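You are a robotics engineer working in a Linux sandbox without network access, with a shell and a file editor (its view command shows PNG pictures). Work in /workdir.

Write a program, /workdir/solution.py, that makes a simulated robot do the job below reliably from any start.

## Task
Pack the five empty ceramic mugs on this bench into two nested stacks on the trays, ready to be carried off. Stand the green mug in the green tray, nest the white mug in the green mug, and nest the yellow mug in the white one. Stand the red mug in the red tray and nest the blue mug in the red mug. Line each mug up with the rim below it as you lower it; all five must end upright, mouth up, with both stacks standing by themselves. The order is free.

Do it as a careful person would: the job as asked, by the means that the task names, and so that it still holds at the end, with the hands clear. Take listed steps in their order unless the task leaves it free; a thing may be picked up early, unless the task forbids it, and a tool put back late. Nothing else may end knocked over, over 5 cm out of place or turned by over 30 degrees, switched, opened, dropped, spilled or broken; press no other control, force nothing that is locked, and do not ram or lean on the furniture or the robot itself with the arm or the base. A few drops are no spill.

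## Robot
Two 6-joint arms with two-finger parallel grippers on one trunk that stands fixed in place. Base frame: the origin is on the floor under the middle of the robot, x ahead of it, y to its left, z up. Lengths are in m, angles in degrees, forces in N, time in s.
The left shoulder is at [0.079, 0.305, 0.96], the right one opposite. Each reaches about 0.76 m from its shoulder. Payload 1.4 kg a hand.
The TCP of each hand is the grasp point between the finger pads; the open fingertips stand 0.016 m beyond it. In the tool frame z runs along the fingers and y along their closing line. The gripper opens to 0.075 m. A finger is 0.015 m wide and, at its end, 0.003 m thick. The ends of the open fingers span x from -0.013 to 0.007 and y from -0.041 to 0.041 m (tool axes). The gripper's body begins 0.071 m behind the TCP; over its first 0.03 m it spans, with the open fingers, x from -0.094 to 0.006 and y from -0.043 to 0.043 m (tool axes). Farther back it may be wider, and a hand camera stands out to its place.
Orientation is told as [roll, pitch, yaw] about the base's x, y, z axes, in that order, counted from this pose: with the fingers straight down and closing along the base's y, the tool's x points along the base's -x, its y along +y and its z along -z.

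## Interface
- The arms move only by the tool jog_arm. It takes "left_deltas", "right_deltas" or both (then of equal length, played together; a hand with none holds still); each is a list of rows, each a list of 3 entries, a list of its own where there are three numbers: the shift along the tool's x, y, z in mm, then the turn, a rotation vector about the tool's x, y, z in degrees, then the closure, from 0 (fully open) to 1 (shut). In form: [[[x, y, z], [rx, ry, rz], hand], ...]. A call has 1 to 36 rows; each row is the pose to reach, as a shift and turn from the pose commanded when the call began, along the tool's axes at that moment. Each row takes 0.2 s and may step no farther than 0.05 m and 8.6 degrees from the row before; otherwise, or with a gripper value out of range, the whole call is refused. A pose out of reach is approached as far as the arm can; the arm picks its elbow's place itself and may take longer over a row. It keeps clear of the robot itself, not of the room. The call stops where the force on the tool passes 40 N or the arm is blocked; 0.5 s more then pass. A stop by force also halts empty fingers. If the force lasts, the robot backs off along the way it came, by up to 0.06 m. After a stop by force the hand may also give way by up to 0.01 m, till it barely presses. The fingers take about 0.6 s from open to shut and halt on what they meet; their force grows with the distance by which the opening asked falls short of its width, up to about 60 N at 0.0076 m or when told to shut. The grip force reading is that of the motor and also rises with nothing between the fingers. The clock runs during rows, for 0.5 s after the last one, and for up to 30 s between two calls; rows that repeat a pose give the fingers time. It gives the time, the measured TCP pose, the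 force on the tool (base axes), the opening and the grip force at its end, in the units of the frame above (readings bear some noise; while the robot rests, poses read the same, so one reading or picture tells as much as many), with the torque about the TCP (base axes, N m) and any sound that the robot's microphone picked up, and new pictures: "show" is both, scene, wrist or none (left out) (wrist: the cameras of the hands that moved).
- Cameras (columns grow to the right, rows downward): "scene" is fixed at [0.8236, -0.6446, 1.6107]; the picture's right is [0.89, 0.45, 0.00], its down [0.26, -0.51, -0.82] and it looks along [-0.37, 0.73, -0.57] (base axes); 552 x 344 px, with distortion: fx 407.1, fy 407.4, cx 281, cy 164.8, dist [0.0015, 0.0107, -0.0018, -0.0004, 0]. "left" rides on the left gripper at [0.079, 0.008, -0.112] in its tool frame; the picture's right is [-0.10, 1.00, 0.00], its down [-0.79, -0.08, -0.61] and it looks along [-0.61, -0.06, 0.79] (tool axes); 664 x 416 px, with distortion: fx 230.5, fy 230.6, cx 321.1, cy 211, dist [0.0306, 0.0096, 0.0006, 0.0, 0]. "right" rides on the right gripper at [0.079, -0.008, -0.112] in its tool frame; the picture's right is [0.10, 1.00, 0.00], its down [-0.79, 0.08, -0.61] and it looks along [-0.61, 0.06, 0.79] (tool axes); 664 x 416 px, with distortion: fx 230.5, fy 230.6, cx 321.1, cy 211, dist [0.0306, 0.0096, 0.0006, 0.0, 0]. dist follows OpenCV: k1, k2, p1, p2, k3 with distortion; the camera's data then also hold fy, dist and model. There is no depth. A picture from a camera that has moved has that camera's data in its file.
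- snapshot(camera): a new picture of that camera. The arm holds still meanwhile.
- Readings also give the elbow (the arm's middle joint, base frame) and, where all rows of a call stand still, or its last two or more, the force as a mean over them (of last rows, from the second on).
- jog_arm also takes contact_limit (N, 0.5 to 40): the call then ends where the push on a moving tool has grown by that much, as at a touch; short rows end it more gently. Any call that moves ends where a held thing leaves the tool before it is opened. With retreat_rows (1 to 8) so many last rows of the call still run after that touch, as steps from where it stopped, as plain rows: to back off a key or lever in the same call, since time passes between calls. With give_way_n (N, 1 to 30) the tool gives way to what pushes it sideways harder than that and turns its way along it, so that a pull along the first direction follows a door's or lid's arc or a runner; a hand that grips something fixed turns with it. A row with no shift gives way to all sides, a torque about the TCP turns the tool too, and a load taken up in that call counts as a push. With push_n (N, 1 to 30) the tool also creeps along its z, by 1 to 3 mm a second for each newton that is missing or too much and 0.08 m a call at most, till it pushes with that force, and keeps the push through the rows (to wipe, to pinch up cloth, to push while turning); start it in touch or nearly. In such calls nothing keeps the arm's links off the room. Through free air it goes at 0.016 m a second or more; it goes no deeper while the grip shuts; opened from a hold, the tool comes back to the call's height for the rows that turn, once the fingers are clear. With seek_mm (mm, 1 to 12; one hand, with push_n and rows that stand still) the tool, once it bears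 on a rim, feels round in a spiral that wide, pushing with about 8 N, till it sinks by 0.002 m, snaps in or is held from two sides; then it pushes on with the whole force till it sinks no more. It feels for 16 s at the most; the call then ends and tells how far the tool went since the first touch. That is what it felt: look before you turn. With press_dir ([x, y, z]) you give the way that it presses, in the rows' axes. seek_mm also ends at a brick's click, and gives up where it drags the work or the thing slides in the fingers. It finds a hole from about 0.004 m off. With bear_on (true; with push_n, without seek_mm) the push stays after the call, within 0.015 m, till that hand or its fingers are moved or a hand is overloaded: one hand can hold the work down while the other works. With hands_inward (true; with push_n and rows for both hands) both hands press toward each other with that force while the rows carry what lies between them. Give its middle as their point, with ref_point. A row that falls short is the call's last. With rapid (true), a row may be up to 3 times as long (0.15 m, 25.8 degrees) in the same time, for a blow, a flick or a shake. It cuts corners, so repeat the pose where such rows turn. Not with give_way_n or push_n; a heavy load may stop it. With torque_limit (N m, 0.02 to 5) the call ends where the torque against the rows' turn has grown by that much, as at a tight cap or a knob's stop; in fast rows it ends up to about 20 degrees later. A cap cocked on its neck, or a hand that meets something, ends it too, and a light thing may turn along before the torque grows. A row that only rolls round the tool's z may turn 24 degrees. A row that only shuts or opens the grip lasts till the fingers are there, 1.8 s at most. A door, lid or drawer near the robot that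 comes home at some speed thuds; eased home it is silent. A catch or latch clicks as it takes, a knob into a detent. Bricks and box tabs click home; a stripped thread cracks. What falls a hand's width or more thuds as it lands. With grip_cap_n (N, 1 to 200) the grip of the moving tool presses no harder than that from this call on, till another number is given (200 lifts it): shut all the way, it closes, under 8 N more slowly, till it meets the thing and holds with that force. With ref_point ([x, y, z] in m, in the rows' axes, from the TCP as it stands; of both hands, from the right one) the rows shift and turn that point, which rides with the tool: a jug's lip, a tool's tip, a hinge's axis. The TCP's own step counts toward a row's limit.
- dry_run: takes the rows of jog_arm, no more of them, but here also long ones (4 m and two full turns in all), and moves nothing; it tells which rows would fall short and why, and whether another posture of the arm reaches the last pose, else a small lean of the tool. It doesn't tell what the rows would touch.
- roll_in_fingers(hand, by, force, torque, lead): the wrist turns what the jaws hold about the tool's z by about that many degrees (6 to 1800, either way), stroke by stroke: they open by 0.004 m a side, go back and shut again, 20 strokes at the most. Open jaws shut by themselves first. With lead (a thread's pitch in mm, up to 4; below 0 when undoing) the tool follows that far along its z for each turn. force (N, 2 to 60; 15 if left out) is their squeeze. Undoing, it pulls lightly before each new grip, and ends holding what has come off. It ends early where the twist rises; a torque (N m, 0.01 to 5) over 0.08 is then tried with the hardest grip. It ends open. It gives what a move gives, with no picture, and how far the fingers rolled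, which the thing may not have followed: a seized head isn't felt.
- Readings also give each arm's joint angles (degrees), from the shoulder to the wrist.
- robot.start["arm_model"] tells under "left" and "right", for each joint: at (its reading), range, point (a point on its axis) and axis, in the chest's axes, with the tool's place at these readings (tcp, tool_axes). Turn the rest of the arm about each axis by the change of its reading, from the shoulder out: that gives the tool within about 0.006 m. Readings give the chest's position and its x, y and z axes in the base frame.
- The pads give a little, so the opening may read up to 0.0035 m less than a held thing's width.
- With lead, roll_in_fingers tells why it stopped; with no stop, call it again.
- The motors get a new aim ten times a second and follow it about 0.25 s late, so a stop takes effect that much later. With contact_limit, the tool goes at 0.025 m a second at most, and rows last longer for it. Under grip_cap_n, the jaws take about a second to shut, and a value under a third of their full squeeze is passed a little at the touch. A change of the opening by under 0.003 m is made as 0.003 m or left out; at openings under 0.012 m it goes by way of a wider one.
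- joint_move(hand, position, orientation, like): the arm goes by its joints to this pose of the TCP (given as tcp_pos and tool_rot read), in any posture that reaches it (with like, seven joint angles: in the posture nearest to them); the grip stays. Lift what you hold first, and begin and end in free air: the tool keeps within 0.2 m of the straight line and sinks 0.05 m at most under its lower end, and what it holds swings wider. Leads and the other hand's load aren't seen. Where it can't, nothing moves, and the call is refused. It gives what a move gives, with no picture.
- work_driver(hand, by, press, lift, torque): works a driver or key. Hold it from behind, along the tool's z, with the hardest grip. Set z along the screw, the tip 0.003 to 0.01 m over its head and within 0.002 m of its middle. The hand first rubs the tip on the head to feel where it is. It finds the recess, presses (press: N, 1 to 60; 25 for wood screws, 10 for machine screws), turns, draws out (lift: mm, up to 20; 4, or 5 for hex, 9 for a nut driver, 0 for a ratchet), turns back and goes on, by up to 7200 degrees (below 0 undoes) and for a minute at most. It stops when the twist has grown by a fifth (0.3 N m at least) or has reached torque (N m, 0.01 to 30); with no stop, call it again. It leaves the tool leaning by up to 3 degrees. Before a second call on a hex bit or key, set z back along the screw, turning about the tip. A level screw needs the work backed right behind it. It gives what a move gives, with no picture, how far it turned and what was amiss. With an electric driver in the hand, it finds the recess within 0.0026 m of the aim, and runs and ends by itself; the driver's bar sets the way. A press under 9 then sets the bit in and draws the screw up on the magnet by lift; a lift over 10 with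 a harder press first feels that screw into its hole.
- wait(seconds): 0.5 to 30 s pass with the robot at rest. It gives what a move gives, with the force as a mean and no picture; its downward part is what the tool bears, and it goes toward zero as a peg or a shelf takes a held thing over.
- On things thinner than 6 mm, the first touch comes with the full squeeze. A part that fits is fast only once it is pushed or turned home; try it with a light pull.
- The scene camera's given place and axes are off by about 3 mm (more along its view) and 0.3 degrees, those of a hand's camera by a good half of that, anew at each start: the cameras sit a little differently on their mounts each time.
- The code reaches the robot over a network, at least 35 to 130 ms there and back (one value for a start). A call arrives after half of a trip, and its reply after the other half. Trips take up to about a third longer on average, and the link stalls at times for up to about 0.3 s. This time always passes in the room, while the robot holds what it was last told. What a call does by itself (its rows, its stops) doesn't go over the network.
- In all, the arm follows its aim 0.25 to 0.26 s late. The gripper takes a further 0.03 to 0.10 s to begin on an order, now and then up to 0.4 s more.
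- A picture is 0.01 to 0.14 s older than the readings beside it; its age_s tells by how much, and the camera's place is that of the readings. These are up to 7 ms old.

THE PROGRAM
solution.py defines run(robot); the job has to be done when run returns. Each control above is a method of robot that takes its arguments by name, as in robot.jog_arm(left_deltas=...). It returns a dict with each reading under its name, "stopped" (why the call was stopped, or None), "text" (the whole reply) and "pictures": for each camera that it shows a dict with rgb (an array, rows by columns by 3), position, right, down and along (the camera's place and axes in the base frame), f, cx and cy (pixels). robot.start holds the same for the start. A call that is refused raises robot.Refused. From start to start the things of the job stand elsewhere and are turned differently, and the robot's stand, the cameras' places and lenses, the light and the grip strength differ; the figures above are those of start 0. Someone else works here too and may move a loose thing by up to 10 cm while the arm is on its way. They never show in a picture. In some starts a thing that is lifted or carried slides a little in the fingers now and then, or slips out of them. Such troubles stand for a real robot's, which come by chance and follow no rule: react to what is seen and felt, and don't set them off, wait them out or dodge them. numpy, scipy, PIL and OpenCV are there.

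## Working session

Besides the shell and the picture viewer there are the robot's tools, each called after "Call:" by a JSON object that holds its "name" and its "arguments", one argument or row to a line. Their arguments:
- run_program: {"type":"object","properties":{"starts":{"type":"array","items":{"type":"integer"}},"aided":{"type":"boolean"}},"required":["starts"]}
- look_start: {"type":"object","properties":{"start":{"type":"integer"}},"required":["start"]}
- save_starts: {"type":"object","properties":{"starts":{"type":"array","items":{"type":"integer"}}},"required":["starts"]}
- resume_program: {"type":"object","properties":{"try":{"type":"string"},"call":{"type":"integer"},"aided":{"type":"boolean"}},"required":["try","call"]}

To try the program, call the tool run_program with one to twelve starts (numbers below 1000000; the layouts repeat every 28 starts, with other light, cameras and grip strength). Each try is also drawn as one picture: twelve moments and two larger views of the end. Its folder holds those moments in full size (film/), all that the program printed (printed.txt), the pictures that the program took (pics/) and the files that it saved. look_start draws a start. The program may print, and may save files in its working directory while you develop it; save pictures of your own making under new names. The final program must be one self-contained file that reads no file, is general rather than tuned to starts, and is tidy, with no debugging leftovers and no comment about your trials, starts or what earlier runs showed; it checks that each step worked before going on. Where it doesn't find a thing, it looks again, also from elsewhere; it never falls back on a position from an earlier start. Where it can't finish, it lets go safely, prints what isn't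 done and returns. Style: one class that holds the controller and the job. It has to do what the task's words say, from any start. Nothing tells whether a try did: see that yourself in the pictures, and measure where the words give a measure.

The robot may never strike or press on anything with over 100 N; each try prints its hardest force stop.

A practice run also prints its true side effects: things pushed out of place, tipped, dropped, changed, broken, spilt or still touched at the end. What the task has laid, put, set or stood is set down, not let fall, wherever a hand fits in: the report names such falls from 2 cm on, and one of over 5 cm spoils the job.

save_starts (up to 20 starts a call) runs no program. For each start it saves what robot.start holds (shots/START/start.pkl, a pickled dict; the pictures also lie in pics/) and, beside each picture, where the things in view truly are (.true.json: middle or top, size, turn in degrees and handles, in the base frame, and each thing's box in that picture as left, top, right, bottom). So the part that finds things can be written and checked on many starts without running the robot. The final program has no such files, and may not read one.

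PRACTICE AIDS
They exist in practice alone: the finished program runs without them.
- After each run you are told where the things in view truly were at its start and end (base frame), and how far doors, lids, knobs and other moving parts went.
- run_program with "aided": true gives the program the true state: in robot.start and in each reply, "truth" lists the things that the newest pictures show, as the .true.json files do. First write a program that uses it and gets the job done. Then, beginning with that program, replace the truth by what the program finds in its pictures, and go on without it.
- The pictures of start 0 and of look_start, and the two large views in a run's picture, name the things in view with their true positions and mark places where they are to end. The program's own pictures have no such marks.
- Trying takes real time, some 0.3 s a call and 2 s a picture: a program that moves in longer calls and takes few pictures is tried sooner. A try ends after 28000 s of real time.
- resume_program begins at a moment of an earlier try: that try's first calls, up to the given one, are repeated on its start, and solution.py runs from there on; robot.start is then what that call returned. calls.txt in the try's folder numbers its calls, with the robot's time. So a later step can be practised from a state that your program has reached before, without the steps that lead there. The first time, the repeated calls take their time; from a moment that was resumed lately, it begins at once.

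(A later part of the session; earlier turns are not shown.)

```bash
cd /workdir && cat src/c_packer.py
```

```text
# ---------------------------------------------------------------- grasps and paths

def handle_grasp(pitch):
    """The tool's pose in a mug's axes when it holds the handle."""
    return pitched([0.069, 0, 0.065], 180, pitch)


def rim_grasp(azimuth, side, pitch):
    """The tool's pose in a mug's axes when it pinches the wall at the mug's left or right."""
    position = 0.037 * toward(azimuth + 90 * side) - 0.007 * toward(azimuth) + 0.088 * UP
    return pitched(position, azimuth, pitch)


def bar_grasp(pose, flip, pitch):
    """The tool's poses with its tips astride the outer bar of a lying mug's handle."""
    bar = to_world(pose, HANDLE)[4]
    tips = np.array([*bar[:2], max(bar[2] - 0.008, BENCH)])
    return pitched(tips, heading(pose[:3, 2]) + flip, pitch) @ frame([0.003, 0, -FINGER[0, 0]])


def eased(count):
    return (1 - np.cos(np.pi * np.arange(1, count + 1) / count)) / 2


def line(start, goal, step):
    """Poses along a straight line, slow at both ends."""
    way, angle = distance(start, goal)
    shares = eased(2 + int(max(way, angle / 220) / step))
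    return frame(origin(start) + shares[:, None] * (origin(goal) - origin(start)),
                 turn(turn_vector(goal[:3, :3] @ start[:3, :3].T), shares) @ start[:3, :3])


def crowding(room):
    """The cost of having only so much room; too little is ruled out."""
    return np.where(room > 0.007, 3e4 * np.maximum(0.028 - room, 0) ** 2, np.inf)


# ---------------------------------------------------------------- the controller and the job

class MugPacker:
    """Looks, plans and moves both arms till the stacks stand. A step that fails raises a
    RuntimeError; the job then puts down what it holds, looks again and tries anew."""

    def __init__(self, robot):
        self.robot, self.readings = robot, dict(robot.start)
        self.setbacks = (RuntimeError, robot.Refused)
        self.arms, self.mugs, self.trays = {}, {}, {}
        for name, colours in STACKS.items():
            arm = make_arm(name, robot.start['arm_model'][name], robot.start['chest position'])
            arm.bias = np.zeros(6)  # true joint angles less their readings
            arm.opening, arm.load, arm.held, arm.grip, arm.by_handle = OPEN, 0.0, None, np.eye(4), False
            self.arms[name] = arm
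            self.adopt_reading(arm)
            arm.doubt, arm.seen_at = leeway(0.012, 0.012, 3, 3), arm.command
            below = self.trays[colours[0]] = Record(
                name=colours[0] + ' tray', colour=colours[0], is_mug=False, probes=tray_probes,
                outline=tray_outline, hub=np.zeros(3), pose=None)
            for level, colour in enumerate(colours):
                below = self.mugs[colour] = Record(
                    name=colour + ' mug', colour=colour, is_mug=True, probes=mug_probes,
                    outline=mug_outline, hub=MUG_HUB, pose=None, arm=arm, below=below, level=level,
                    placed=False, fallen=False, turns=0, failures=0, votes=0.0)
        self.things = [*self.trays.values(), *self.mugs.values()]
        self.scene_pose = None
        self.front, self.machine, self.spots = 1.0, np.ones(2), None

    # ------------------------------------------------------------ moving

    def other(self, arm):
        return self.arms['left' if arm.name == 'right' else 'right']

    def reading(self, arm):
        angles = Rotation.from_euler('xyz', self.readings[arm.name + '_tool_rot'], degrees=True)
        return frame(self.readings[arm.name + '_tcp_pos'], angles.as_matrix() @ DOWNWARD)

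    def joints(self, arm):
        return solve(arm, self.reading(arm)) + arm.bias

    def hand(self, arm):
        return tool_pose(arm, self.joints(arm))

    def aim(self, arm):
        return tool_pose(arm, arm.wanted + arm.bias)

    def width(self, arm):
        return self.readings[arm.name + '_gripper_width']

    def grips(self, arm):
        return arm.held is not None and self.width(arm) > 0.002

    def droop(self, arm, joints):
        return sag(arm, joints, to_world(arm.grip, MUG_MIDDLE[None] + 0.004 * X)[0])

    def adopt_reading(self, arm):
        """Takes the measured pose as the commanded one, as the robot does after a stop."""
        arm.command, arm.trim = solve(arm, self.reading(arm)), np.zeros(6)
        arm.wanted = arm.command + arm.load * self.droop(arm, arm.command)

    def play(self, arm, joints, load=None):
        """Runs through true joint angles, and makes up for the sag as the load goes to its new value."""
        loads = np.linspace(arm.load, arm.load if load is None else load, len(joints) + 1)[1:, None]
        wanted = joints - arm.bias
        trims = arm.trim * (loads / arm.load if arm.load else np.ones_like(loads))
        rows = [arm.command]
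        for command in wanted - loads * self.droop(arm, wanted) - trims:
            way, angle = distance(tool_pose(arm, rows[-1]), tool_pose(arm, command))
            rows += list(np.linspace(rows[-1], command, 2 + int(max(way / 0.045, angle / 7.8)))[1:])
        arm.wanted, arm.load, arm.trim = wanted[-1], loads[-1, 0], trims[-1]
        for first in range(1, len(rows), 36):
            chunk = np.array(rows[first:first + 36])
            steps = np.linalg.inv(tool_pose(arm, arm.command)) @ tool_pose(arm, chunk)
            deltas = [[(1000 * origin(step)).tolist(), turn_vector(step[:3, :3]).tolist(),
                       1 - arm.opening / FULL_OPENING] for step in steps]
            reply = self.robot.jog_arm(**{arm.name + '_deltas': deltas})
            self.readings.update(reply)
            arm.command = chunk[-1]
            slipped = arm.held and not self.grips(arm)
            if slipped:
                arm.load = 0.0
            if reply['stopped']:
                self.adopt_reading(arm)
            if slipped or reply['stopped']:
                raise RuntimeError('it has slipped out of the fingers' if slipped else reply['stopped'])

    def slide(self, arm, goal, step=0.015):
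        self.play(arm, solve(arm, line(self.aim(arm), goal, step)))

    def reach(self, arm, goal):
        """Goes straight to a pose, then makes up what the joints' friction has kept from it."""
        self.slide(arm, goal, 0.012)
        for _ in range(3):
            miss, _ = distance(self.hand(arm), goal)
            if miss > 0.02:
                raise RuntimeError('something holds the hand back')
            if miss < 0.002:
                break
            arm.trim = arm.trim + self.joints(arm) - solve(arm, goal)
            self.play(arm, solve(arm, goal[None]))

    def sink(self, arm, goal):
        """Comes down onto a pose with every joint on the same side of its friction each time, so
        that the miss of one descent tells the correction for the next."""
        joints = solve(arm, goal)
        lead = solve(arm, shifted(goal, 0.022 * UP)) - joints
        lead = np.where(abs(lead) > 0.15, np.sign(lead), [1, 1, 1, 1, -1, 1]) * np.maximum(abs(lead), 1.4)
        for _ in range(4):
            self.play(arm, joints + np.array([0.6, 1, 1, 0.8, 0.55, 0.35, 0.2, 0.08, 0, 0])[:, None] * lead)
            miss = self.joints(arm) - joints
            arm.trim, arm.wanted = arm.trim + miss, arm.wanted + miss
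            if length((origin(self.hand(arm) @ arm.grip) - origin(goal @ arm.grip)) * [1, 1, 0.3]) < 0.0008:
                break

    def hold_still(self, arm, rows, load=None):
        self.play(arm, np.tile(arm.wanted + arm.bias, (rows, 1)), load)

    def set_fingers(self, arm, opening):
        arm.opening = opening
        self.hold_still(arm, 3)

    def travel(self, arm, goal):
        """Goes to a pose on the best of many paths that rise, draw back, swing and come in."""
        ends = np.array([self.aim(arm), goal])
        arms_way = origin(ends) - arm.base
        angles, radii, heights = heading(arms_way), length(arms_way[:, :2]), origin(ends)[:, 2]
        axes = turn(UP, -angles) @ ends[:, :3, :3]
        twist = turn_vector(axes[1] @ axes[0].T)

        def poses(stations):
            angle, radius, height, share = np.moveaxis(stations, -1, 0)
            position = arm.base * [1, 1, 0] + radius[..., None] * toward(angle) + height[..., None] * UP
            return frame(position, turn(UP, angle) @ turn(twist, share) @ axes[0])

        paths = set()
        for height, radius, rise, early in product(
                BENCH + np.array([0, 0.12, 0.15, 0.18, 0.22, 0.26, 0.31]), (1, 0.5, 0.43, 0.36),
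                (0, 1), (0,) if arm.held else (0, 0.5)):
            top, near = np.maximum(heights, height), np.minimum(radii, radius)
            if rise:
                top = np.maximum(top, heights.max())
            paths.add(((angles[0], radii[0], heights[0], 0),
                       (angles[0], radii[0], heights[0] + rise * (top[0] - heights[0]), 0),
                       (angles[0], near[0], top[0], early), (angles[1], near[1], top[1], 1 - early),
                       (angles[1], radii[1], heights[1] + rise * (top[1] - heights[1]), 1),
                       (angles[1], radii[1], heights[1], 1)))
        paths = np.array(sorted(paths))
        ways, turns = distance(poses(paths[:, :-1]), poses(paths[:, 1:]))
        legs = np.maximum(ways, turns / 220)
        least = min(0.02, self.room(arm, ends).min())
        best = (np.inf, None, None)
        for index in np.argsort(legs.sum(1)):
            if 10 * legs[index].sum() > best[0]:
                break
            marks = np.r_[0, np.cumsum(legs[index] + 1e-9)]
            spots = np.linspace(0, marks[-1], 3 + int(marks[-1] / 0.012))
            track = poses(np.stack([np.interp(spots, marks, row) for row in paths[index].T], 1))
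            if slack(arm, track).min() < min(0, slack(arm, ends).min()) - 0.5:
                continue
            room = self.room(arm, track)
            cost = (10 * marks[-1] + 400 * (least - min(room.min(), least))
                    + 10 * np.maximum(0.035 - room, 0).sum())
            if arm.held:
                cost += 30 * np.maximum(self.front + 0.07 - origin(track @ arm.grip)[:, 0], 0).sum()
            if room.min() > min(least, 0.01) - 0.003 and cost < best[0]:
                best = (cost, paths[index], legs[index])
        if best[1] is None:
            raise RuntimeError('no free path')
        _, path, legs = best
        stations = [path[:1]]
        for start, end, leg in zip(path, path[1:], legs):
            if leg > 1e-4:
                shares = eased(2 + int(leg / (0.018 if arm.held else 0.026)))
                stations.append(start + shares[:, None] * (end - start))
        arm.trim = np.zeros(6)
        self.play(arm, solve(arm, poses(np.vstack(stations))))

    # ------------------------------------------------------------ room

    def gaps(self, points, ignore=()):
        """How far the points are from the furniture, the trays and the mugs."""
        x, y, z = np.moveaxis(points, -1, 0)
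        gaps = [outside(self.machine[0] - x, self.machine[1] - y, z - BENCH - MACHINE_HEIGHT)]
        if 'bench' not in ignore:
            gaps += [outside(self.front - x, z - BENCH), outside(x - 0.19, z - 0.9)]
        gaps += [gap_to_walls(tray.pose, points) for tray in self.trays.values()
                 if tray.pose is not None]
        for mug in self.mugs.values():
            if mug.name not in ignore and mug.pose is not None:
                gaps += [gap_to_body(mug.pose, points), gap_to_handle(mug.pose, points)]
        return np.minimum.reduce(gaps)

    def mug_room(self, mug, poses):
        """The room round a mug at these poses, leaving out what it would stand on."""
        ignore = ['bench', mug.name]
        if mug.level and origin(poses)[..., 2].min() > BENCH + MUG_HEIGHT / 2:
            ignore.append(mug.below.name)
        return self.gaps(to_world(poses, MUG_SKIN), ignore).min(-1)

    def room(self, arm, poses, ignore=()):
        """The room round an arm, and round what it holds unless that is ignored, at these poses."""
        laden = arm.held and arm.held.name not in ignore
        centres, radii = arm_skin(arm, solve(arm, poses), self.width(arm) if laden else OPEN)
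        if laden:
            ignore = [*ignore, arm.held.name]
            centres = np.concatenate([centres, to_world(poses @ arm.grip, MUG_SKIN)], -2)
            radii = np.r_[radii, np.zeros(len(MUG_SKIN))]
        room = (self.gaps(centres, ignore) - radii).min(-1)
        for rod in rods(self.other(arm), self.joints(self.other(arm))):
            room = np.minimum(room, (gap_to_rod(*rod, centres[..., ::3, :]) - radii[::3]).min(-1) - 0.03)
        camera = to_world(poses, CAMERA[None])[..., 0, :]
        return np.minimum(room, length((camera - arm.base)[..., :2]) - 0.11)

    def effort(self, arm, poses, ignore=(), rise=0.02):
        """The cost of working at these tool poses and a little above; infinite where it can't be."""
        spare = np.minimum(slack(arm, poses), slack(arm, shifted(poses, rise * UP)))
        swing = abs(solve(arm, poses)[..., 4])
        costs = np.where(spare > 0, 0.08 * np.maximum(10 - spare, 0) ** 2 + (swing / 40) ** 2, np.inf)
        able = np.isfinite(costs)
        if able.any():
            costs[able] += crowding(self.room(arm, poses[able], ignore))
        return costs

    def doorways(self, arm, mug, poses, by_handle, axis=UP):
        """For each grasp, the best pose to come from or to draw back to, and its cost."""
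        back = -unit(poses[..., :3, 2] * [1, 1, 0])
        ways = [0.02 * back + 0.045 * UP, 0.045 * back + 0.005 * UP] if by_handle else [0.047 * axis]
        doors = np.array([shifted(poses, way) for way in ways])
        costs = self.effort(arm, doors, [mug.name], 0)
        return doors[costs.argmin(0), np.arange(len(poses))], costs.min(0)

    def grasp_costs(self, arm, mug, poses, by_handle, axis=UP):
        costs = self.effort(arm, poses, [mug.name], 0.035 if by_handle else 0.03)
        able = np.isfinite(costs)
        if able.any():
            costs[able] += self.doorways(arm, mug, poses[able], by_handle, axis)[1] / 2
        return costs

    # ------------------------------------------------------------ planning

    def tray_spots(self, mug):
        """Spots in the tray, and their costs: near its middle, but within reach for the top mug."""
        x, y = grid(np.arange(-0.056, 0.057, 0.007), np.arange(-0.021, 0.022, 0.007))
        spots = to_world(mug.below.pose, np.stack([x, y, np.full_like(x, TRAY_FLOOR)], 1))
        top = (len(STACKS[mug.arm.name]) - 1) * (MUG_HEIGHT - SEAT_DEPTH) + 0.035
        pitches = np.arange(60, 89.0)
        tops = upright(spots + top * UP, heading(mug.arm.base - spots))[:, None] @ handle_grasp(pitches)
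        needed = np.where(slack(mug.arm, tops) > 4, pitches, 150).min(1)
        return spots, 100 * np.hypot(x, y) + 0.6 * (needed - 60)

    def plan_placing(self, mug, grasps):
        """For each grasp, the best pose of the mug in its place, and the cost."""
        arm = mug.arm
        if mug.level:
            spots, costs = seat_in(mug.below.pose)[None], np.zeros(1)
        else:
            spots, costs = self.tray_spots(mug)
        index, swerve = grid(np.arange(len(spots)), np.arange(-48, 49, 6))
        targets = upright(spots[index], heading(arm.base - spots[index]) + swerve)
        costs = costs[index] + crowding(self.mug_room(mug, targets) + 0.002) / 3
        results = []
        for grasp in grasps:
            rough = np.where(slack(arm, shifted(targets @ grasp, 0.035 * UP)) > 0, costs, np.inf)
            few = np.argsort(rough + (swerve / 40) ** 2)[:60]
            few = np.union1d(few, np.argsort(rough)[:60])
            totals = rough[few] + self.grasp_costs(arm, mug, targets[few] @ grasp, True)
            results.append((targets[few[totals.argmin()]], totals.min()))
        return [np.array(column) for column in zip(*results)]

    def bench_costs(self, mug, goals):
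        """The cost of standing a mug at these poses on the bench, outside the trays."""
        spots = origin(goals)
        costs = crowding(self.mug_room(mug, goals) - 0.005) + 15 * length(spots - origin(mug.pose))
        for tray in self.trays.values():
            costs[in_tray(tray.pose, spots)] = np.inf
        return np.where(spots[:, 0] > self.front + 0.055, costs, np.inf)

    def plan_turn(self, arm, mug, grasps, later):
        """A rim grasp, and a pose on the bench at which the mug offers its handle to its own arm."""
        spots = np.vstack([origin(mug.pose) * [1, 1, 0] + BENCH * UP,
                           self.spots[length(self.spots - origin(mug.pose)) < 0.3]])
        index, swerve = grid(np.arange(len(spots)), np.arange(-180, 180, 15))
        goals = upright(spots[index], heading(mug.arm.base - spots[index]) + swerve)
        costs = self.bench_costs(mug, goals)
        afterwards = 60 + abs(swerve) / 4 + 60 * length(spots[index] - mug.arm.base)
        offered = np.isfinite(costs) & (abs(swerve) <= 60)
        for choice in np.argsort(later)[:2]:
            direct = self.grasp_costs(mug.arm, mug, goals[offered] @ grasps[choice], True)
            afterwards[offered] = np.minimum(afterwards[offered], direct + later[choice] - later.min())
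        costs = costs + afterwards
        goals, costs = goals[np.isfinite(costs)], costs[np.isfinite(costs)]

        azimuth, side, pitch = grid(np.arange(-180, 180, 10), (-1, 1), np.arange(15, 56, 10))
        beside_handle = abs(wrap(azimuth + 90 * side)) >= 40
        pinches = rim_grasp(azimuth, side, pitch)[beside_handle]
        picking = (self.grasp_costs(arm, mug, mug.pose @ pinches, False, mug.pose[:3, 2])
                   + ((pitch[beside_handle] - 28) / 15) ** 2)
        pinches, picking = pinches[np.isfinite(picking)], picking[np.isfinite(picking)]
        if not len(pinches) or not len(goals):
            return None
        poses = goals[:, None] @ pinches
        totals = np.where(slack(arm, poses) > 2, costs[:, None] + picking, np.inf)
        totals += (solve(arm, poses)[..., 4] / 40) ** 2
        goal, pinch = np.unravel_index(np.argsort(totals, None)[:400], totals.shape)
        totals = totals[goal, pinch] + self.grasp_costs(arm, mug, poses[goal, pinch], False)
        best = totals.argmin()
        if np.isfinite(totals[best]):
            return Record(arm=arm, grasp=pinches[pinch[best]], goal=goals[goal[best]], by_handle=False)
        return None

    def plan(self, mug):
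        """A mug's next carry: by the handle to its place if that is easy, else a turn by the rim."""
        pitches = np.arange(45, 86, 5)
        grasps = handle_grasp(pitches)
        goals, later = self.plan_placing(mug, grasps)
        later = later + ((pitches - 57) / 8) ** 2
        if not np.isfinite(later).any():
            raise RuntimeError('its place cannot be reached')
        totals = later + self.grasp_costs(mug.arm, mug, mug.pose @ grasps, True)
        best = totals.argmin()
        if totals[best] > later.min() + 22 + 20 * mug.turns:
            for arm in (mug.arm, self.other(mug.arm)):
                plan = self.plan_turn(arm, mug, grasps, later)
                if plan:
                    return plan
        if np.isfinite(totals[best]):
            return Record(arm=mug.arm, grasp=grasps[best], goal=goals[best], by_handle=True)
        return None

    def plan_swivel(self, arm, mug):
        """A grasp on a lying mug's handle, and a turn on the bench that brings its mouth round."""
        middle = upright(to_world(mug.pose, MUG_MIDDLE[None])[0], heading(mug.pose[:3, 2]))
        goals = scatter(middle, (0.071, 0.071), 0.035, np.arange(-120, 121, 20))
        away = origin(goals) - mug.arm.base
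        costs = (np.maximum(115 - abs(wrap(yaw_of(goals) - heading(away))), 0) / 2
                 + 100 * np.maximum(length(away[:, :2]) - 0.5, 0) + 30 * distance(middle, goals)[0])
        costs[origin(goals)[:, 0] < min(self.front + 0.08, origin(middle)[0])] = np.inf
        flip, pitch = grid((0, 180), np.arange(0, 51, 10))
        pinches, least = bar_grasp(mug.pose, flip, pitch), self.mug_room(mug, mug.pose[None])[0]
        best = Record(cost=np.inf)
        for goal, cost in sorted(zip(goals, costs), key=lambda pair: pair[1]):
            if cost >= best.cost:
                break
            moves = line(middle, goal, 0.04) @ np.linalg.inv(middle)
            room = self.mug_room(mug, moves @ mug.pose).min()
            if room > min(least, 0.008) - 0.003:
                efforts = self.effort(arm, shifted(moves[:, None] @ pinches, 0.024 * UP), [mug.name], 0.05)
                totals = cost + efforts.max(0) + ((pitch - 18) / 12) ** 2 + 400 * max(0.02 - room, 0)
                if totals.min() < best.cost:
                    best = Record(cost=totals.min(), arm=arm, flip=flip[totals.argmin()],
                                  pitch=pitch[totals.argmin()], middle=middle, goal=goal)
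        return best
```

```bash
cd /workdir && cat src/d_look.py
```

```text
    # ------------------------------------------------------------ looking

    def view(self, camera):
        """A new picture, with the camera where it is believed to be and the robot masked out."""
        view = make_view(self.robot.snapshot(camera=camera)['pictures'][camera])
        view.arm = self.arms.get(camera)
        if view.arm:
            view.mount = np.linalg.inv(self.reading(view.arm)) @ view.pose
            view.pose = self.hand(view.arm) @ view.mount
            change = ramp(abs(self.joints(view.arm) - view.arm.seen_at).max(), -15, 50)
            view.leeway = np.hypot(view.arm.doubt, change * leeway(0.005, 0.005, 1.2, 1.2))
        elif self.scene_pose is None:
            view.leeway = leeway(0.003, 0.003, 0.3, 0.3)
        else:
            view.pose, view.leeway = self.scene_pose, leeway(1e-5)
        ball = unit(np.array([way for way in product((-1, 0, 1), repeat=3) if any(way)], float))
        for arm in self.arms.values():
            hand = self.hand(arm)
            for finger in finger_corners(self.width(arm), FINGER):
                cover(view, to_world(hand, finger[:2].reshape(-1, 3)))
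                cover(view, to_world(hand, finger[1:].reshape(-1, 3)))
            cover(view, to_world(hand, PALM))
            for start, end, radius in rods(arm, self.joints(arm)) if arm is not view.arm else ():
                cover(view, np.vstack([start + radius * ball, end + radius * ball]))
        return view

    def hidden(self, view, points, thing):
        """Which of a thing's points the other things hide from a camera."""
        sight = (origin(view.pose) - points)[..., None, :]
        ways = np.minimum(np.geomspace(0.001, 0.5, 28), length(sight))[..., None]
        return self.gaps(points[..., None, :] + ways * unit(sight), [thing.name]).min(-1) < -0.001

    def known(self):
        return [thing for thing in self.things if thing.pose is not None]

    def holder(self, thing):
        return next((arm for arm in self.arms.values() if arm.held is thing), None)

    def stands(self, mug):
        """Whether a mug stands level on the bench or in a tray."""
        return not self.holder(mug) and tilt_of(mug.pose) < 0.1 and origin(mug.pose)[2] < BENCH + 0.01

    def freedom(self, thing, way):
        """The leeway of a thing that may have moved by about that far."""
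        if not thing.is_mug:
            return leeway(way / 2, spin=300 * way)
        if self.stands(thing):
            return leeway(way)
        return leeway(way, way / (8 if thing.placed else 1), 800 * way, 800 * way)

    def suggest(self, views, thing, families, count=3):
        """The poses at which the colours speak for a thing more than where it is thought to be."""
        for view in views:
            discount(view, [other for other in self.known() if other is not thing])
        for poses in families:
            for pose in likeliest(views, thing, poses, count, 0.15 if thing.is_mug else 0.4):
                if thing.pose is not None and surprise(thing, pose) < 0.2:
                    break
                yield pose

    def anywhere(self, thing):
        """Sets of poses at which to seek a thing; a fallen mug may lie, or lean in another."""
        if not thing.is_mug:
            return [scatter(frame([0.65, 0, BENCH]), (0.2, 0.45), 0.012, np.arange(-90, 90, 10))]
        families = [scatter(frame([0.55, 0, BENCH]), (0.23, 0.7), 0.008)]
        if thing.fallen:
            lying = frame([0.6, 0, BENCH + FOOT_RADIUS], turn(Y, 89))
            seats = [seat_in(mug.pose) for mug in self.known() if mug.is_mug and mug is not thing]
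            families += [scatter(lying, (0.3, 0.7), 0.012, np.arange(0, 360, 20))]
            families += [np.concatenate([leanings(frame(seat), 0.005) for seat in seats])] if seats else []
        return families

    def mishaps(self, thing):
        """Sets of poses that a thing may have got into: by a slide in the fingers, by being moved,
        or by tipping."""
        arm = self.holder(thing)
        if thing.pose is None:
            return self.anywhere(thing)
        if arm:
            hand, (ahead, down) = self.hand(arm), grid(*[np.arange(-0.024, 0.025, 0.006)] * 2)
            return [tipped(thing.pose, origin(hand), np.arange(-80, 81, 4)[:, None] * hand[:3, 1],
                           ahead[:, None] * hand[:3, 2] + down[:, None] * hand[:3, 0])]
        if not thing.is_mug:
            return [scatter(thing.pose, (0.121, 0.121), 0.012, np.arange(-20, 21, 10))]
        moves = scatter(thing.pose, (0.121, 0.121), 0.008)
        if thing.fallen:
            return [moves, leanings(thing.pose, 0.01)]
        return [moves if self.stands(thing) else leanings(thing.pose, 0.005)]

    def weigh(self, views, alternatives, trust):
        """Fits all that is known to the pictures. For a thing that fits badly it tries other
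        poses, and takes one if the gain outweighs the trust in the pose that was expected."""
        parts = views + self.things

        def state():
            return [dict(vars(part)) for part in parts]

        def restore(saved):
            for part, values in zip(parts, saved):
                vars(part).update(values)

        start = state()
        best, outcome = fit_edges(views, self.known(), self.hidden), state()
        expected = [(thing, thing.pose) for thing in self.known()]
        for thing in [thing for thing in self.things if not shows(thing, 0.64)]:
            restore(start)
            for pose in list(self.suggest(views, thing, alternatives(thing))):
                restore(start)
                thing.pose = pose
                thing.leeway = self.freedom(thing, 0.008)
                trial = state()
                rating = (fit_edges(views, self.known(), self.hidden)
                          - trust * sum(surprise(*pair) for pair in expected))
                if rating > best + 4:
                    best, start, outcome = rating, trial, state()
        restore(outcome)

    def observe(self, views):
        """Brings all that is known up to date: the things, the arms' true postures and the grips."""
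        before = {}
        for thing in self.known():
            arm = self.holder(thing)
            if arm:
                thing.pose = self.hand(arm) @ arm.grip
            way = min(length(origin(self.hand(arm)) - pivot(thing)) for arm in self.arms.values())
            drift = self.freedom(thing, 0.002 if way < 0.17 else 0.0004)
            thing.leeway = np.minimum(np.hypot(thing.leeway, drift), self.freedom(thing, 0.008))
            before[thing.name] = pivot(thing)
        self.weigh(views, self.mishaps, 35)
        for view in views[1:]:
            self.calibrate(view)
        for mug in [thing for thing in self.known() if thing.is_mug]:
            arm = self.holder(mug)
            if arm:
                arm.grip = np.linalg.inv(self.hand(arm)) @ mug.pose
            elif length(pivot(mug) - before.get(mug.name, 0)) > 0.015:
                mug.votes = 0.0
                self.find_handle(views, mug)

    def find_handle(self, views, mug):
        """Spins a mug about its own axis to where this and earlier pictures show its handle.
        The handle's shape also tells which end of a lying mug is the mouth."""
        def count(pose):
            return sum(handle_votes(view, mug, pose, self.hidden) for view in views)

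        votes = 0.6 * mug.votes + count(mug.pose)
        reverse = mug.pose @ frame(MUG_HEIGHT * UP, turn(X, 180))
        if lies(mug) and count(reverse).max() > votes.max() + 0.2:
            mug.pose, votes = reverse, count(reverse)
        best = sum(np.roll(votes, k) * (4 - abs(k)) for k in range(-3, 4)).argmax()
        mug.pose, mug.votes = mug.pose @ upright(np.zeros(3), SPINS[best]), np.roll(votes, -best)

    def calibrate(self, view):
        """Takes the place of a hand's camera, as its picture tells it, for the arm's true posture."""
        arm, seen = view.arm, view.pose @ np.linalg.inv(view.mount)
        for _ in range(2):
            poses = tool_pose(arm, self.joints(arm) + 0.01 * np.eye(7, 6))
            misses = np.hstack([1000 * (origin(seen) - origin(poses)),
                                4 * turn_vector(seen[:3, :3] @ np.swapaxes(poses[:, :3, :3], 1, 2))])
            slopes = (misses[6] - misses[:6]).T / 0.01
            arm.bias = arm.bias + np.linalg.solve(slopes.T @ slopes + 0.5 * np.eye(6),
                                                  slopes.T @ misses[6] - 0.1 * arm.bias)
        arm.doubt, arm.seen_at = view.leeway, self.joints(arm)

    def look(self, mug, *arms):
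        """Looks with the scene camera and these hands, above all at this mug."""
        views = [self.view(camera) for camera in ('scene', *(arm.name for arm in arms))]
        self.observe(views)
        if not self.holder(mug):
            if not shows(mug, 0.15):
                raise RuntimeError('it is not where it was')
            self.find_handle(views, mug)

    def watch(self, arm, mug):
        """Brings an idle hand to where its camera sees a mug and its seat from the side."""
        azimuth, way, height = grid(np.arange(-120, 121, 10), (0.29, 0.35, 0.42, 0.5), (0.06, 0.1, 0.14))
        seat = seat_in(mug.below.pose)
        target = seat - 0.06 * toward(azimuth)
        eyes = seat - way[:, None] * toward(azimuth) + height[:, None] * UP
        poses = pitched(eyes, azimuth, 72 - np.degrees(height / way)) @ frame(-CAMERA)
        sights = eyes + np.linspace(0, 1, 12)[:, None, None] * (target - eyes)
        sideways = np.maximum(abs(np.sin(np.radians(azimuth - yaw_of(mug.pose)))), 0.1)
        costs = (40 * way / sideways + 20 * height + self.effort(arm, poses)
                 + 400 * np.maximum(0.02 - self.gaps(sights).min(0), 0))
        costs[self.room(arm, poses) < 0.025] = np.inf
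        if np.isfinite(costs).any():
            self.travel(arm, poses[costs.argmin()])

    def map_bench(self, views):
        """Finds the bench's front edge, and the corner of the machine that stands at its back left."""
        xs, ys = np.arange(0.25, 0.9, 0.01), np.arange(-0.5, 0.8, 0.01)
        x, y = grid(xs, ys)
        cells = np.stack([x, y, np.full_like(x, BENCH + 0.002)], 1).reshape(len(xs), len(ys), 3)
        taken = np.zeros(cells.shape[:2], bool)
        for tray in self.trays.values():
            taken |= in_tray(tray.pose, cells)
        feet = np.array([origin(mug.pose) for mug in self.mugs.values()])
        between = (ys > feet[:, 1].min()) & (ys < feet[:, 1].max())
        rows, free = 0.1, 2.0 * taken - 0.3
        for view in views:
            pixels, seen = probe(view, cells)
            seen &= ~taken & ~self.hidden(view, cells, Record(name='bench'))
            wood, light = sample(view.maps['wood'], pixels), sample(view.rgb, pixels)[..., 0]
            rows = rows + ((wood - 0.75) * seen)[:, between].sum(1)
            if view.arm and (seen * wood > 0.5).any():
                # The machine's glossy face mirrors the wood, but darkly.
                usual = np.median(light[seen * wood > 0.5])
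                free += seen * (2 * wood * ramp(light / usual, 0.5, 0.7) - 1)
        self.front = min(xs[np.cumsum(rows).argmin()], feet[:, 0].min() - 0.06)
        free[xs < self.front + 0.05] = 1
        corners = free[::-1, ::-1].cumsum(0).cumsum(1)[::-1, ::-1]
        corners[:, ys < origin(self.trays['green'].pose)[1]] = np.inf
        row, column = np.unravel_index(corners.argmin(), corners.shape)
        self.machine = np.array([xs[row], ys[column]])
        x, y = grid(feet[:, 0].min() + np.array([0.01, 0.045, 0.08, 0.12, 0.16]),
                    np.arange(feet[:, 1].min(), feet[:, 1].max() + 0.01, 0.04))
        self.spots = np.stack([x, y, np.full_like(x, BENCH)], 1)

    def outlook(self, arm, azimuth=0):
        """A pose above the bench's front from which the hand's camera overlooks it."""
        return pitched(arm.base * [1, 1, 0] + 0.29 * toward(azimuth) + (BENCH + 0.25) * UP, azimuth, 32)

    def overlook(self, swerve):
        """Pictures from all three cameras, with both hands raised and turned out by that much."""
        for arm in self.arms.values():
            goal = self.outlook(arm, swerve * np.sign(arm.base[1]))
            if self.spots is None:
                self.slide(arm, shifted(self.aim(arm), max(0, BENCH + 0.11 - origin(self.aim(arm))[2]) * UP), 0.03)
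                self.slide(arm, goal, 0.026)
            else:
                self.travel(arm, goal)
        return [self.view(camera) for camera in ('scene', *self.arms)]

    def survey(self):
        """Finds all things and measures how the cameras truly stand."""
        for swerve in SWERVES:
            scene, *wrists = views = self.overlook(swerve)
            for thing in self.things:
                thing.pose = None
                for thing.pose in self.suggest([scene], thing, self.anywhere(thing), 1):
                    thing.leeway = self.freedom(thing, 0.02)
            for view in wrists:
                register(view, self.known(), 7)
            self.weigh(views, self.anywhere, 0)
            if all(shows(thing, 0.15) for thing in self.things):
                break
        else:
            raise RuntimeError('not all mugs and trays are to be seen')
        for view in wrists:
            self.calibrate(view)
        self.scene_pose = scene.pose
        self.map_bench(views)
        for mug in self.mugs.values():
            self.find_handle(views, mug)

    def review(self):
        """Checks with both hands clear where the mugs are, and seeks any that has gone."""
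        for swerve in SWERVES:
            views = self.overlook(swerve)
            self.observe(views)
            bearing = [mug.below.name for mug in self.mugs.values() if mug.placed and shows(mug, 0.25)]
            for mug in self.mugs.values():
                if mug.name not in bearing and not shows(mug, 0.15 if mug.placed else 0.25):
                    mug.pose, mug.fallen = None, True
            if any(mug.fallen for mug in self.mugs.values()):
                self.observe(views)
            if len(self.known()) == len(self.things):
                break
        for mug in self.mugs.values():
            mug.placed = mug.placed and self.in_place(mug)
```

```bash
cd /workdir && cat src/e_job.py
```

```text
    # ------------------------------------------------------------ handling

    def rest(self, arm):
        if distance(self.aim(arm), self.outlook(arm))[0] > 0.04:
            self.travel(arm, self.outlook(arm))

    def tool_for(self, arm, pose, height=0.0):
        """The tool's pose that brings the held mug to a pose, or that high above it."""
        return shifted(pose, height * UP) @ np.linalg.inv(arm.grip)

    def draw_back(self, arm, mug, by_handle):
        self.set_fingers(arm, OPEN)
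        arm.held = None
        doors, _ = self.doorways(arm, mug, self.aim(arm)[None], by_handle, mug.pose[:3, 2])
        self.slide(arm, doors[0], 0.01)

    def approach(self, mug):
        """Brings the open fingers round the mug, following it if it is moved; gives the plan."""
        for _ in range(5):
            plan = self.plan(mug)
            if not plan:
                raise RuntimeError('there is no room to take it')
            arm, expected = plan.arm, mug.pose
            self.rest(self.other(arm))
            doors, _ = self.doorways(arm, mug, expected @ plan.grasp[None], plan.by_handle, expected[:3, 2])
            self.travel(arm, doors[0])
            self.look(mug, arm)
            way, angle = distance(expected, mug.pose)
            expected = mug.pose
            cost = self.effort(arm, (expected @ plan.grasp)[None], [mug.name])[0]
            if way > 0.012 or angle > 12 or not np.isfinite(cost):
                continue
            self.reach(arm, expected @ plan.grasp)
            self.look(mug, arm)
            way, angle = distance(self.hand(arm), mug.pose @ plan.grasp)
            if way < 0.012 and angle < 15:
                if way > 0.004:
                    self.reach(arm, mug.pose @ plan.grasp)
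                return plan
            self.draw_back(arm, mug, plan.by_handle)
        raise RuntimeError('the hand does not get to it')

    def lift(self, arm, height):
        poses = line(self.aim(arm), shifted(self.aim(arm), height * UP), 0.006)
        self.play(arm, solve(arm, poses), 1.0)

    def pick(self, mug, plan):
        arm = plan.arm
        self.set_fingers(arm, 0.0)
        least, most = (0.009, 0.017) if plan.by_handle else (0.002, 0.011)
        if not least < self.width(arm) < most:
            self.draw_back(arm, mug, plan.by_handle)
            raise RuntimeError('the fingers did not close on it')
        arm.held, arm.by_handle, mug.placed = mug, plan.by_handle, False
        arm.grip = np.linalg.inv(self.hand(arm)) @ mug.pose
        self.lift(arm, 0.025)
        self.look(mug, arm)

    def lower(self, arm, depth):
        """Lowers the held mug onto what lies that far below it, and lets that take its weight."""
        self.slide(arm, shifted(self.aim(arm), -(depth + 0.002) * UP), 0.004)
        self.hold_still(arm, 7, 0.0)

    def let_go(self, arm):
        mug = arm.held
        self.draw_back(arm, mug, arm.by_handle)
        mug.leeway, mug.votes = self.freedom(mug, 0.005), 0.5 * np.exp(-0.5 * (SPINS / 20) ** 2)
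        mug.fallen = False
        return mug

    def set_down(self, arm, goal):
        self.reach(arm, self.tool_for(arm, goal, 0.008))
        self.lower(arm, origin(self.hand(arm) @ arm.grip)[2] - origin(goal)[2] + 0.002)
        arm.held.pose = upright(origin(goal) * [1, 1, 0] + min(origin(goal)[2], BENCH + TRAY_FLOOR) * UP,
                                yaw_of(goal))
        self.look(self.let_go(arm), arm)

    def put_aside(self, arm):
        """Stands a held mug on a free spot of the bench, as upright as the hand can bring it."""
        mug = arm.held
        spots = np.vstack([origin(mug.pose) * [1, 1, 0] + BENCH * UP, self.spots])
        index, yaw, lean = grid(np.arange(len(spots)), np.arange(0, 360, 20), np.arange(-28, 29, 7))
        feet = spots[index] + FOOT_RADIUS * np.sin(np.radians(abs(lean)))[:, None] * UP
        goals = upright(feet, yaw) @ frame(axes=turn(arm.grip[1, :3], lean))
        able = slack(arm, self.tool_for(arm, goals)) > 0
        goals, lean = goals[able], lean[able]
        swerve = wrap(yaw_of(goals) - heading(mug.arm.base - origin(goals)))
        costs = self.bench_costs(mug, goals) + (lean / 4) ** 2 + np.minimum(abs(swerve) / 15, 4)
        goals, costs = goals[np.isfinite(costs)], costs[np.isfinite(costs)]
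        costs += self.grasp_costs(arm, mug, self.tool_for(arm, goals), arm.by_handle)
        if not np.isfinite(costs).any():
            raise RuntimeError('there is no free spot for it')
        self.travel(arm, self.tool_for(arm, goals[costs.argmin()], 0.025))
        self.set_down(arm, goals[costs.argmin()])

    def swivel(self, mug):
        """Turns a lying mug round on the bench, so that a hand can get at its rim."""
        plan = min((self.plan_swivel(arm, mug) for arm in self.arms.values()), key=lambda plan: plan.cost)
        if not np.isfinite(plan.cost):
            raise RuntimeError('it lies where no hand can turn it')
        arm = plan.arm
        self.rest(self.other(arm))
        self.travel(arm, shifted(bar_grasp(mug.pose, plan.flip, plan.pitch), 0.09 * UP))
        self.set_fingers(arm, NARROW)
        for height in (0.045, 0.022, 0.008):
            self.look(mug, arm)
            goal = shifted(bar_grasp(mug.pose, plan.flip, plan.pitch), height * UP)
            if length((origin(goal) - origin(self.aim(arm)))[:2]) > 0.025 or not lies(mug):
                raise RuntimeError('it is not where it was')
            self.reach(arm, goal)
        self.slide(arm, shifted(goal, -0.009 * UP), 0.004)
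        self.set_fingers(arm, 0.0)
        held = 0.005 < self.width(arm) < 0.018
        if held:
            moves = line(plan.middle, plan.goal, 0.012) @ np.linalg.inv(plan.middle)
            self.slide(arm, shifted(self.aim(arm), 0.003 * UP))
            self.play(arm, solve(arm, moves @ self.aim(arm)))
            mug.pose, mug.leeway = moves[-1] @ mug.pose, self.freedom(mug, 0.008)
        self.set_fingers(arm, NARROW)
        self.slide(arm, shifted(self.aim(arm), 0.09 * UP))
        self.set_fingers(arm, OPEN)
        if not held:
            raise RuntimeError('the fingers did not close on its handle')
        self.look(mug, arm)

    def carry(self, arm, find_goal, height):
        """Brings the held mug above its goal, anew if it slides or the goal is moved on the way."""
        goal = find_goal()
        for _ in range(4):
            self.travel(arm, self.tool_for(arm, goal, height))
            self.look(arm.held, arm)
            goal = find_goal()
            way, angle = distance(shifted(goal, height * UP), arm.held.pose)
            if way < 0.02 and tilt_of(arm.held.pose) < 8:
                return goal
        raise RuntimeError('it does not hold still in the fingers')

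    def bench_goal(self, arm, goal):
        if not np.isfinite(self.effort(arm, self.tool_for(arm, goal)[None], [arm.held.name]) +
                           crowding(self.mug_room(arm.held, goal[None])))[0]:
            raise RuntimeError('it cannot be set down as planned')
        return goal

    def place_goal(self, arm):
        if arm.held.level and not self.in_place(arm.held.below):
            raise RuntimeError('the mug below has left its place')
        goals, costs = self.plan_placing(arm.held, np.linalg.inv(arm.grip)[None])
        if not np.isfinite(costs[0]):
            raise RuntimeError('it cannot be brought to its place as it is held')
        return goals[0]

    def fits(self, mug, beside, above, lean):
        """Whether a mug is within so much of its seat and of standing upright."""
        miss = origin(mug.pose) - seat_in(mug.below.pose)
        return length(miss[:2]) < beside and abs(miss[2]) < above and tilt_of(mug.pose) < lean

    def in_place(self, mug):
        if mug.pose is None:
            return False
        if mug.level:
            return mug.below.placed and self.fits(mug, 0.006, 0.006, 6)
        return self.stands(mug) and in_tray(mug.below.pose, origin(mug.pose), FOOT_RADIUS)

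    def line_up(self, arm, yaw):
        """Hovers the held mug just above the rim below it; tells whether it came to be centred."""
        mug = arm.held
        for gap in (0.01, 0.004, 0.004, 0.004, 0.004, 0.004):
            goal = upright(seat_in(mug.below.pose), yaw)
            self.sink(arm, self.tool_for(arm, goal, SEAT_DEPTH + gap))
            self.look(mug, arm, self.other(arm))
            if not self.in_place(mug.below) or not self.fits(mug, 0.02, 0.03, 8):
                return False
            if self.fits(mug, 0.0012, SEAT_DEPTH + 0.008, 2):
                break
        return self.fits(mug, 0.003, SEAT_DEPTH + 0.012, 4)

    def nest(self, arm):
        """Lowers the held mug into the one below, and lets go once it is seen to sit in it."""
        mug, arms = arm.held, (arm, self.other(arm))
        for attempt in range(4):
            goal = self.carry(arm, lambda: self.place_goal(arm), 0.03)
            if not attempt:
                self.watch(self.other(arm), mug)
            if self.line_up(arm, yaw_of(goal)):
                self.lower(arm, (origin(mug.pose) - seat_in(mug.below.pose))[2])
                self.look(mug, *arms)
                if self.fits(mug, 0.003, 0.004, 4):
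                    self.look(self.let_go(arm), *arms)
                    return
            self.lift(arm, 0.025)
            self.look(mug, *arms)
        raise RuntimeError('it does not sink into the mug below')

    def settle(self, mug):
        """Notes a mug as placed if it is, and then takes its height from its seat."""
        if not self.in_place(mug):
            raise RuntimeError('it has not stayed in its place')
        mug.placed = True
        if mug.level:
            mug.pose = shifted(mug.pose, (seat_in(mug.below.pose) - origin(mug.pose)) * UP)

    # ------------------------------------------------------------ the job

    def advance(self, mug):
        """Carries a mug once: into its place, to where it offers its handle, or out of the way."""
        if lies(mug) and not self.plan(mug):
            self.swivel(mug)
        plan = self.approach(mug)
        arm = plan.arm
        self.pick(mug, plan)
        if not plan.by_handle:
            self.set_down(arm, self.carry(arm, lambda: self.bench_goal(arm, plan.goal), 0.025))
            mug.turns += 1
        elif not mug.level:
            self.set_down(arm, self.carry(arm, lambda: self.place_goal(arm), 0.045))
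            self.settle(mug)
        elif mug.below.placed:
            self.nest(arm)
            self.settle(mug)
        else:
            self.put_aside(arm)

    def empty_hand(self, arm):
        """Frees a hand after a setback. If no spot can be reached, the mug goes straight down."""
        mug = arm.held
        for _ in range(3):
            if self.grips(arm):
                try:
                    self.lift(arm, 0.02)
                    self.look(mug, arm)
                    self.put_aside(arm)
                except self.setbacks as setback:
                    print(f'Setback in putting the {mug.name} aside: {setback}')
        if self.grips(arm):
            depths = np.arange(0, 0.4, 0.002)
            skins = to_world(shifted(self.hand(arm) @ arm.grip, -depths[:, None] * UP), MUG_SKIN)
            self.lower(arm, depths[(self.gaps(skins, [mug.name]).min(-1) < 0).argmax()])
            self.let_go(arm)
        elif arm.held:
            # It has slipped out. The hand keeps clear of where it is likely to have landed.
            mug.pose = upright(origin(mug.pose) * [1, 1, 0] + BENCH * UP, yaw_of(mug.pose))
            self.draw_back(arm, mug, False)
            self.rest(arm)
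            mug.pose, mug.fallen = None, True
        elif arm.opening != OPEN:
            self.set_fingers(arm, OPEN)

    def next_mug(self):
        """The lowest mug of a stack that is not in its place, or one that has to come off it first.
        Of the two stacks, the one that has failed less comes first."""
        due = []
        for name in ('right', 'left'):
            mugs = [self.mugs[colour] for colour in STACKS[name] if not self.mugs[colour].placed]
            if mugs and mugs[0].pose is not None:
                while len(mugs) > 1 and mugs[1].pose is not None and self.fits(mugs[1], 0.04, 0.04, 90):
                    mugs.pop(0)
                due.append(mugs[0])
        return min((mug for mug in due if mug.failures < MOST_FAILURES), key=lambda mug: mug.failures, default=None)

    def pack(self):
        """Works till a look with both hands clear shows nothing more that can be done."""
        went_well = True
        for step in range(MOST_STEPS + 1):
            mug = None
            try:
                if not went_well or not self.next_mug() or step == MOST_STEPS:
                    for arm in self.arms.values():
                        self.empty_hand(arm)
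                    self.review()
                mug = self.next_mug()
                if not mug or step == MOST_STEPS:
                    return
                self.advance(mug)
                went_well = True
            except self.setbacks as setback:
                print(f'Setback with the {mug.name if mug else "hands"}: {setback}')
                went_well = False
                if mug:
                    mug.failures += 1

    def run(self):
        try:
            self.survey()
        except self.setbacks as setback:
            print('Nothing is done:', setback)
            return
        self.pack()
        undone = [mug.name for mug in self.mugs.values() if not mug.placed]
        print('Not in place: ' + ', '.join(undone) if undone else 'Both stacks stand.')


def run(robot):
    MugPacker(robot).run()
```

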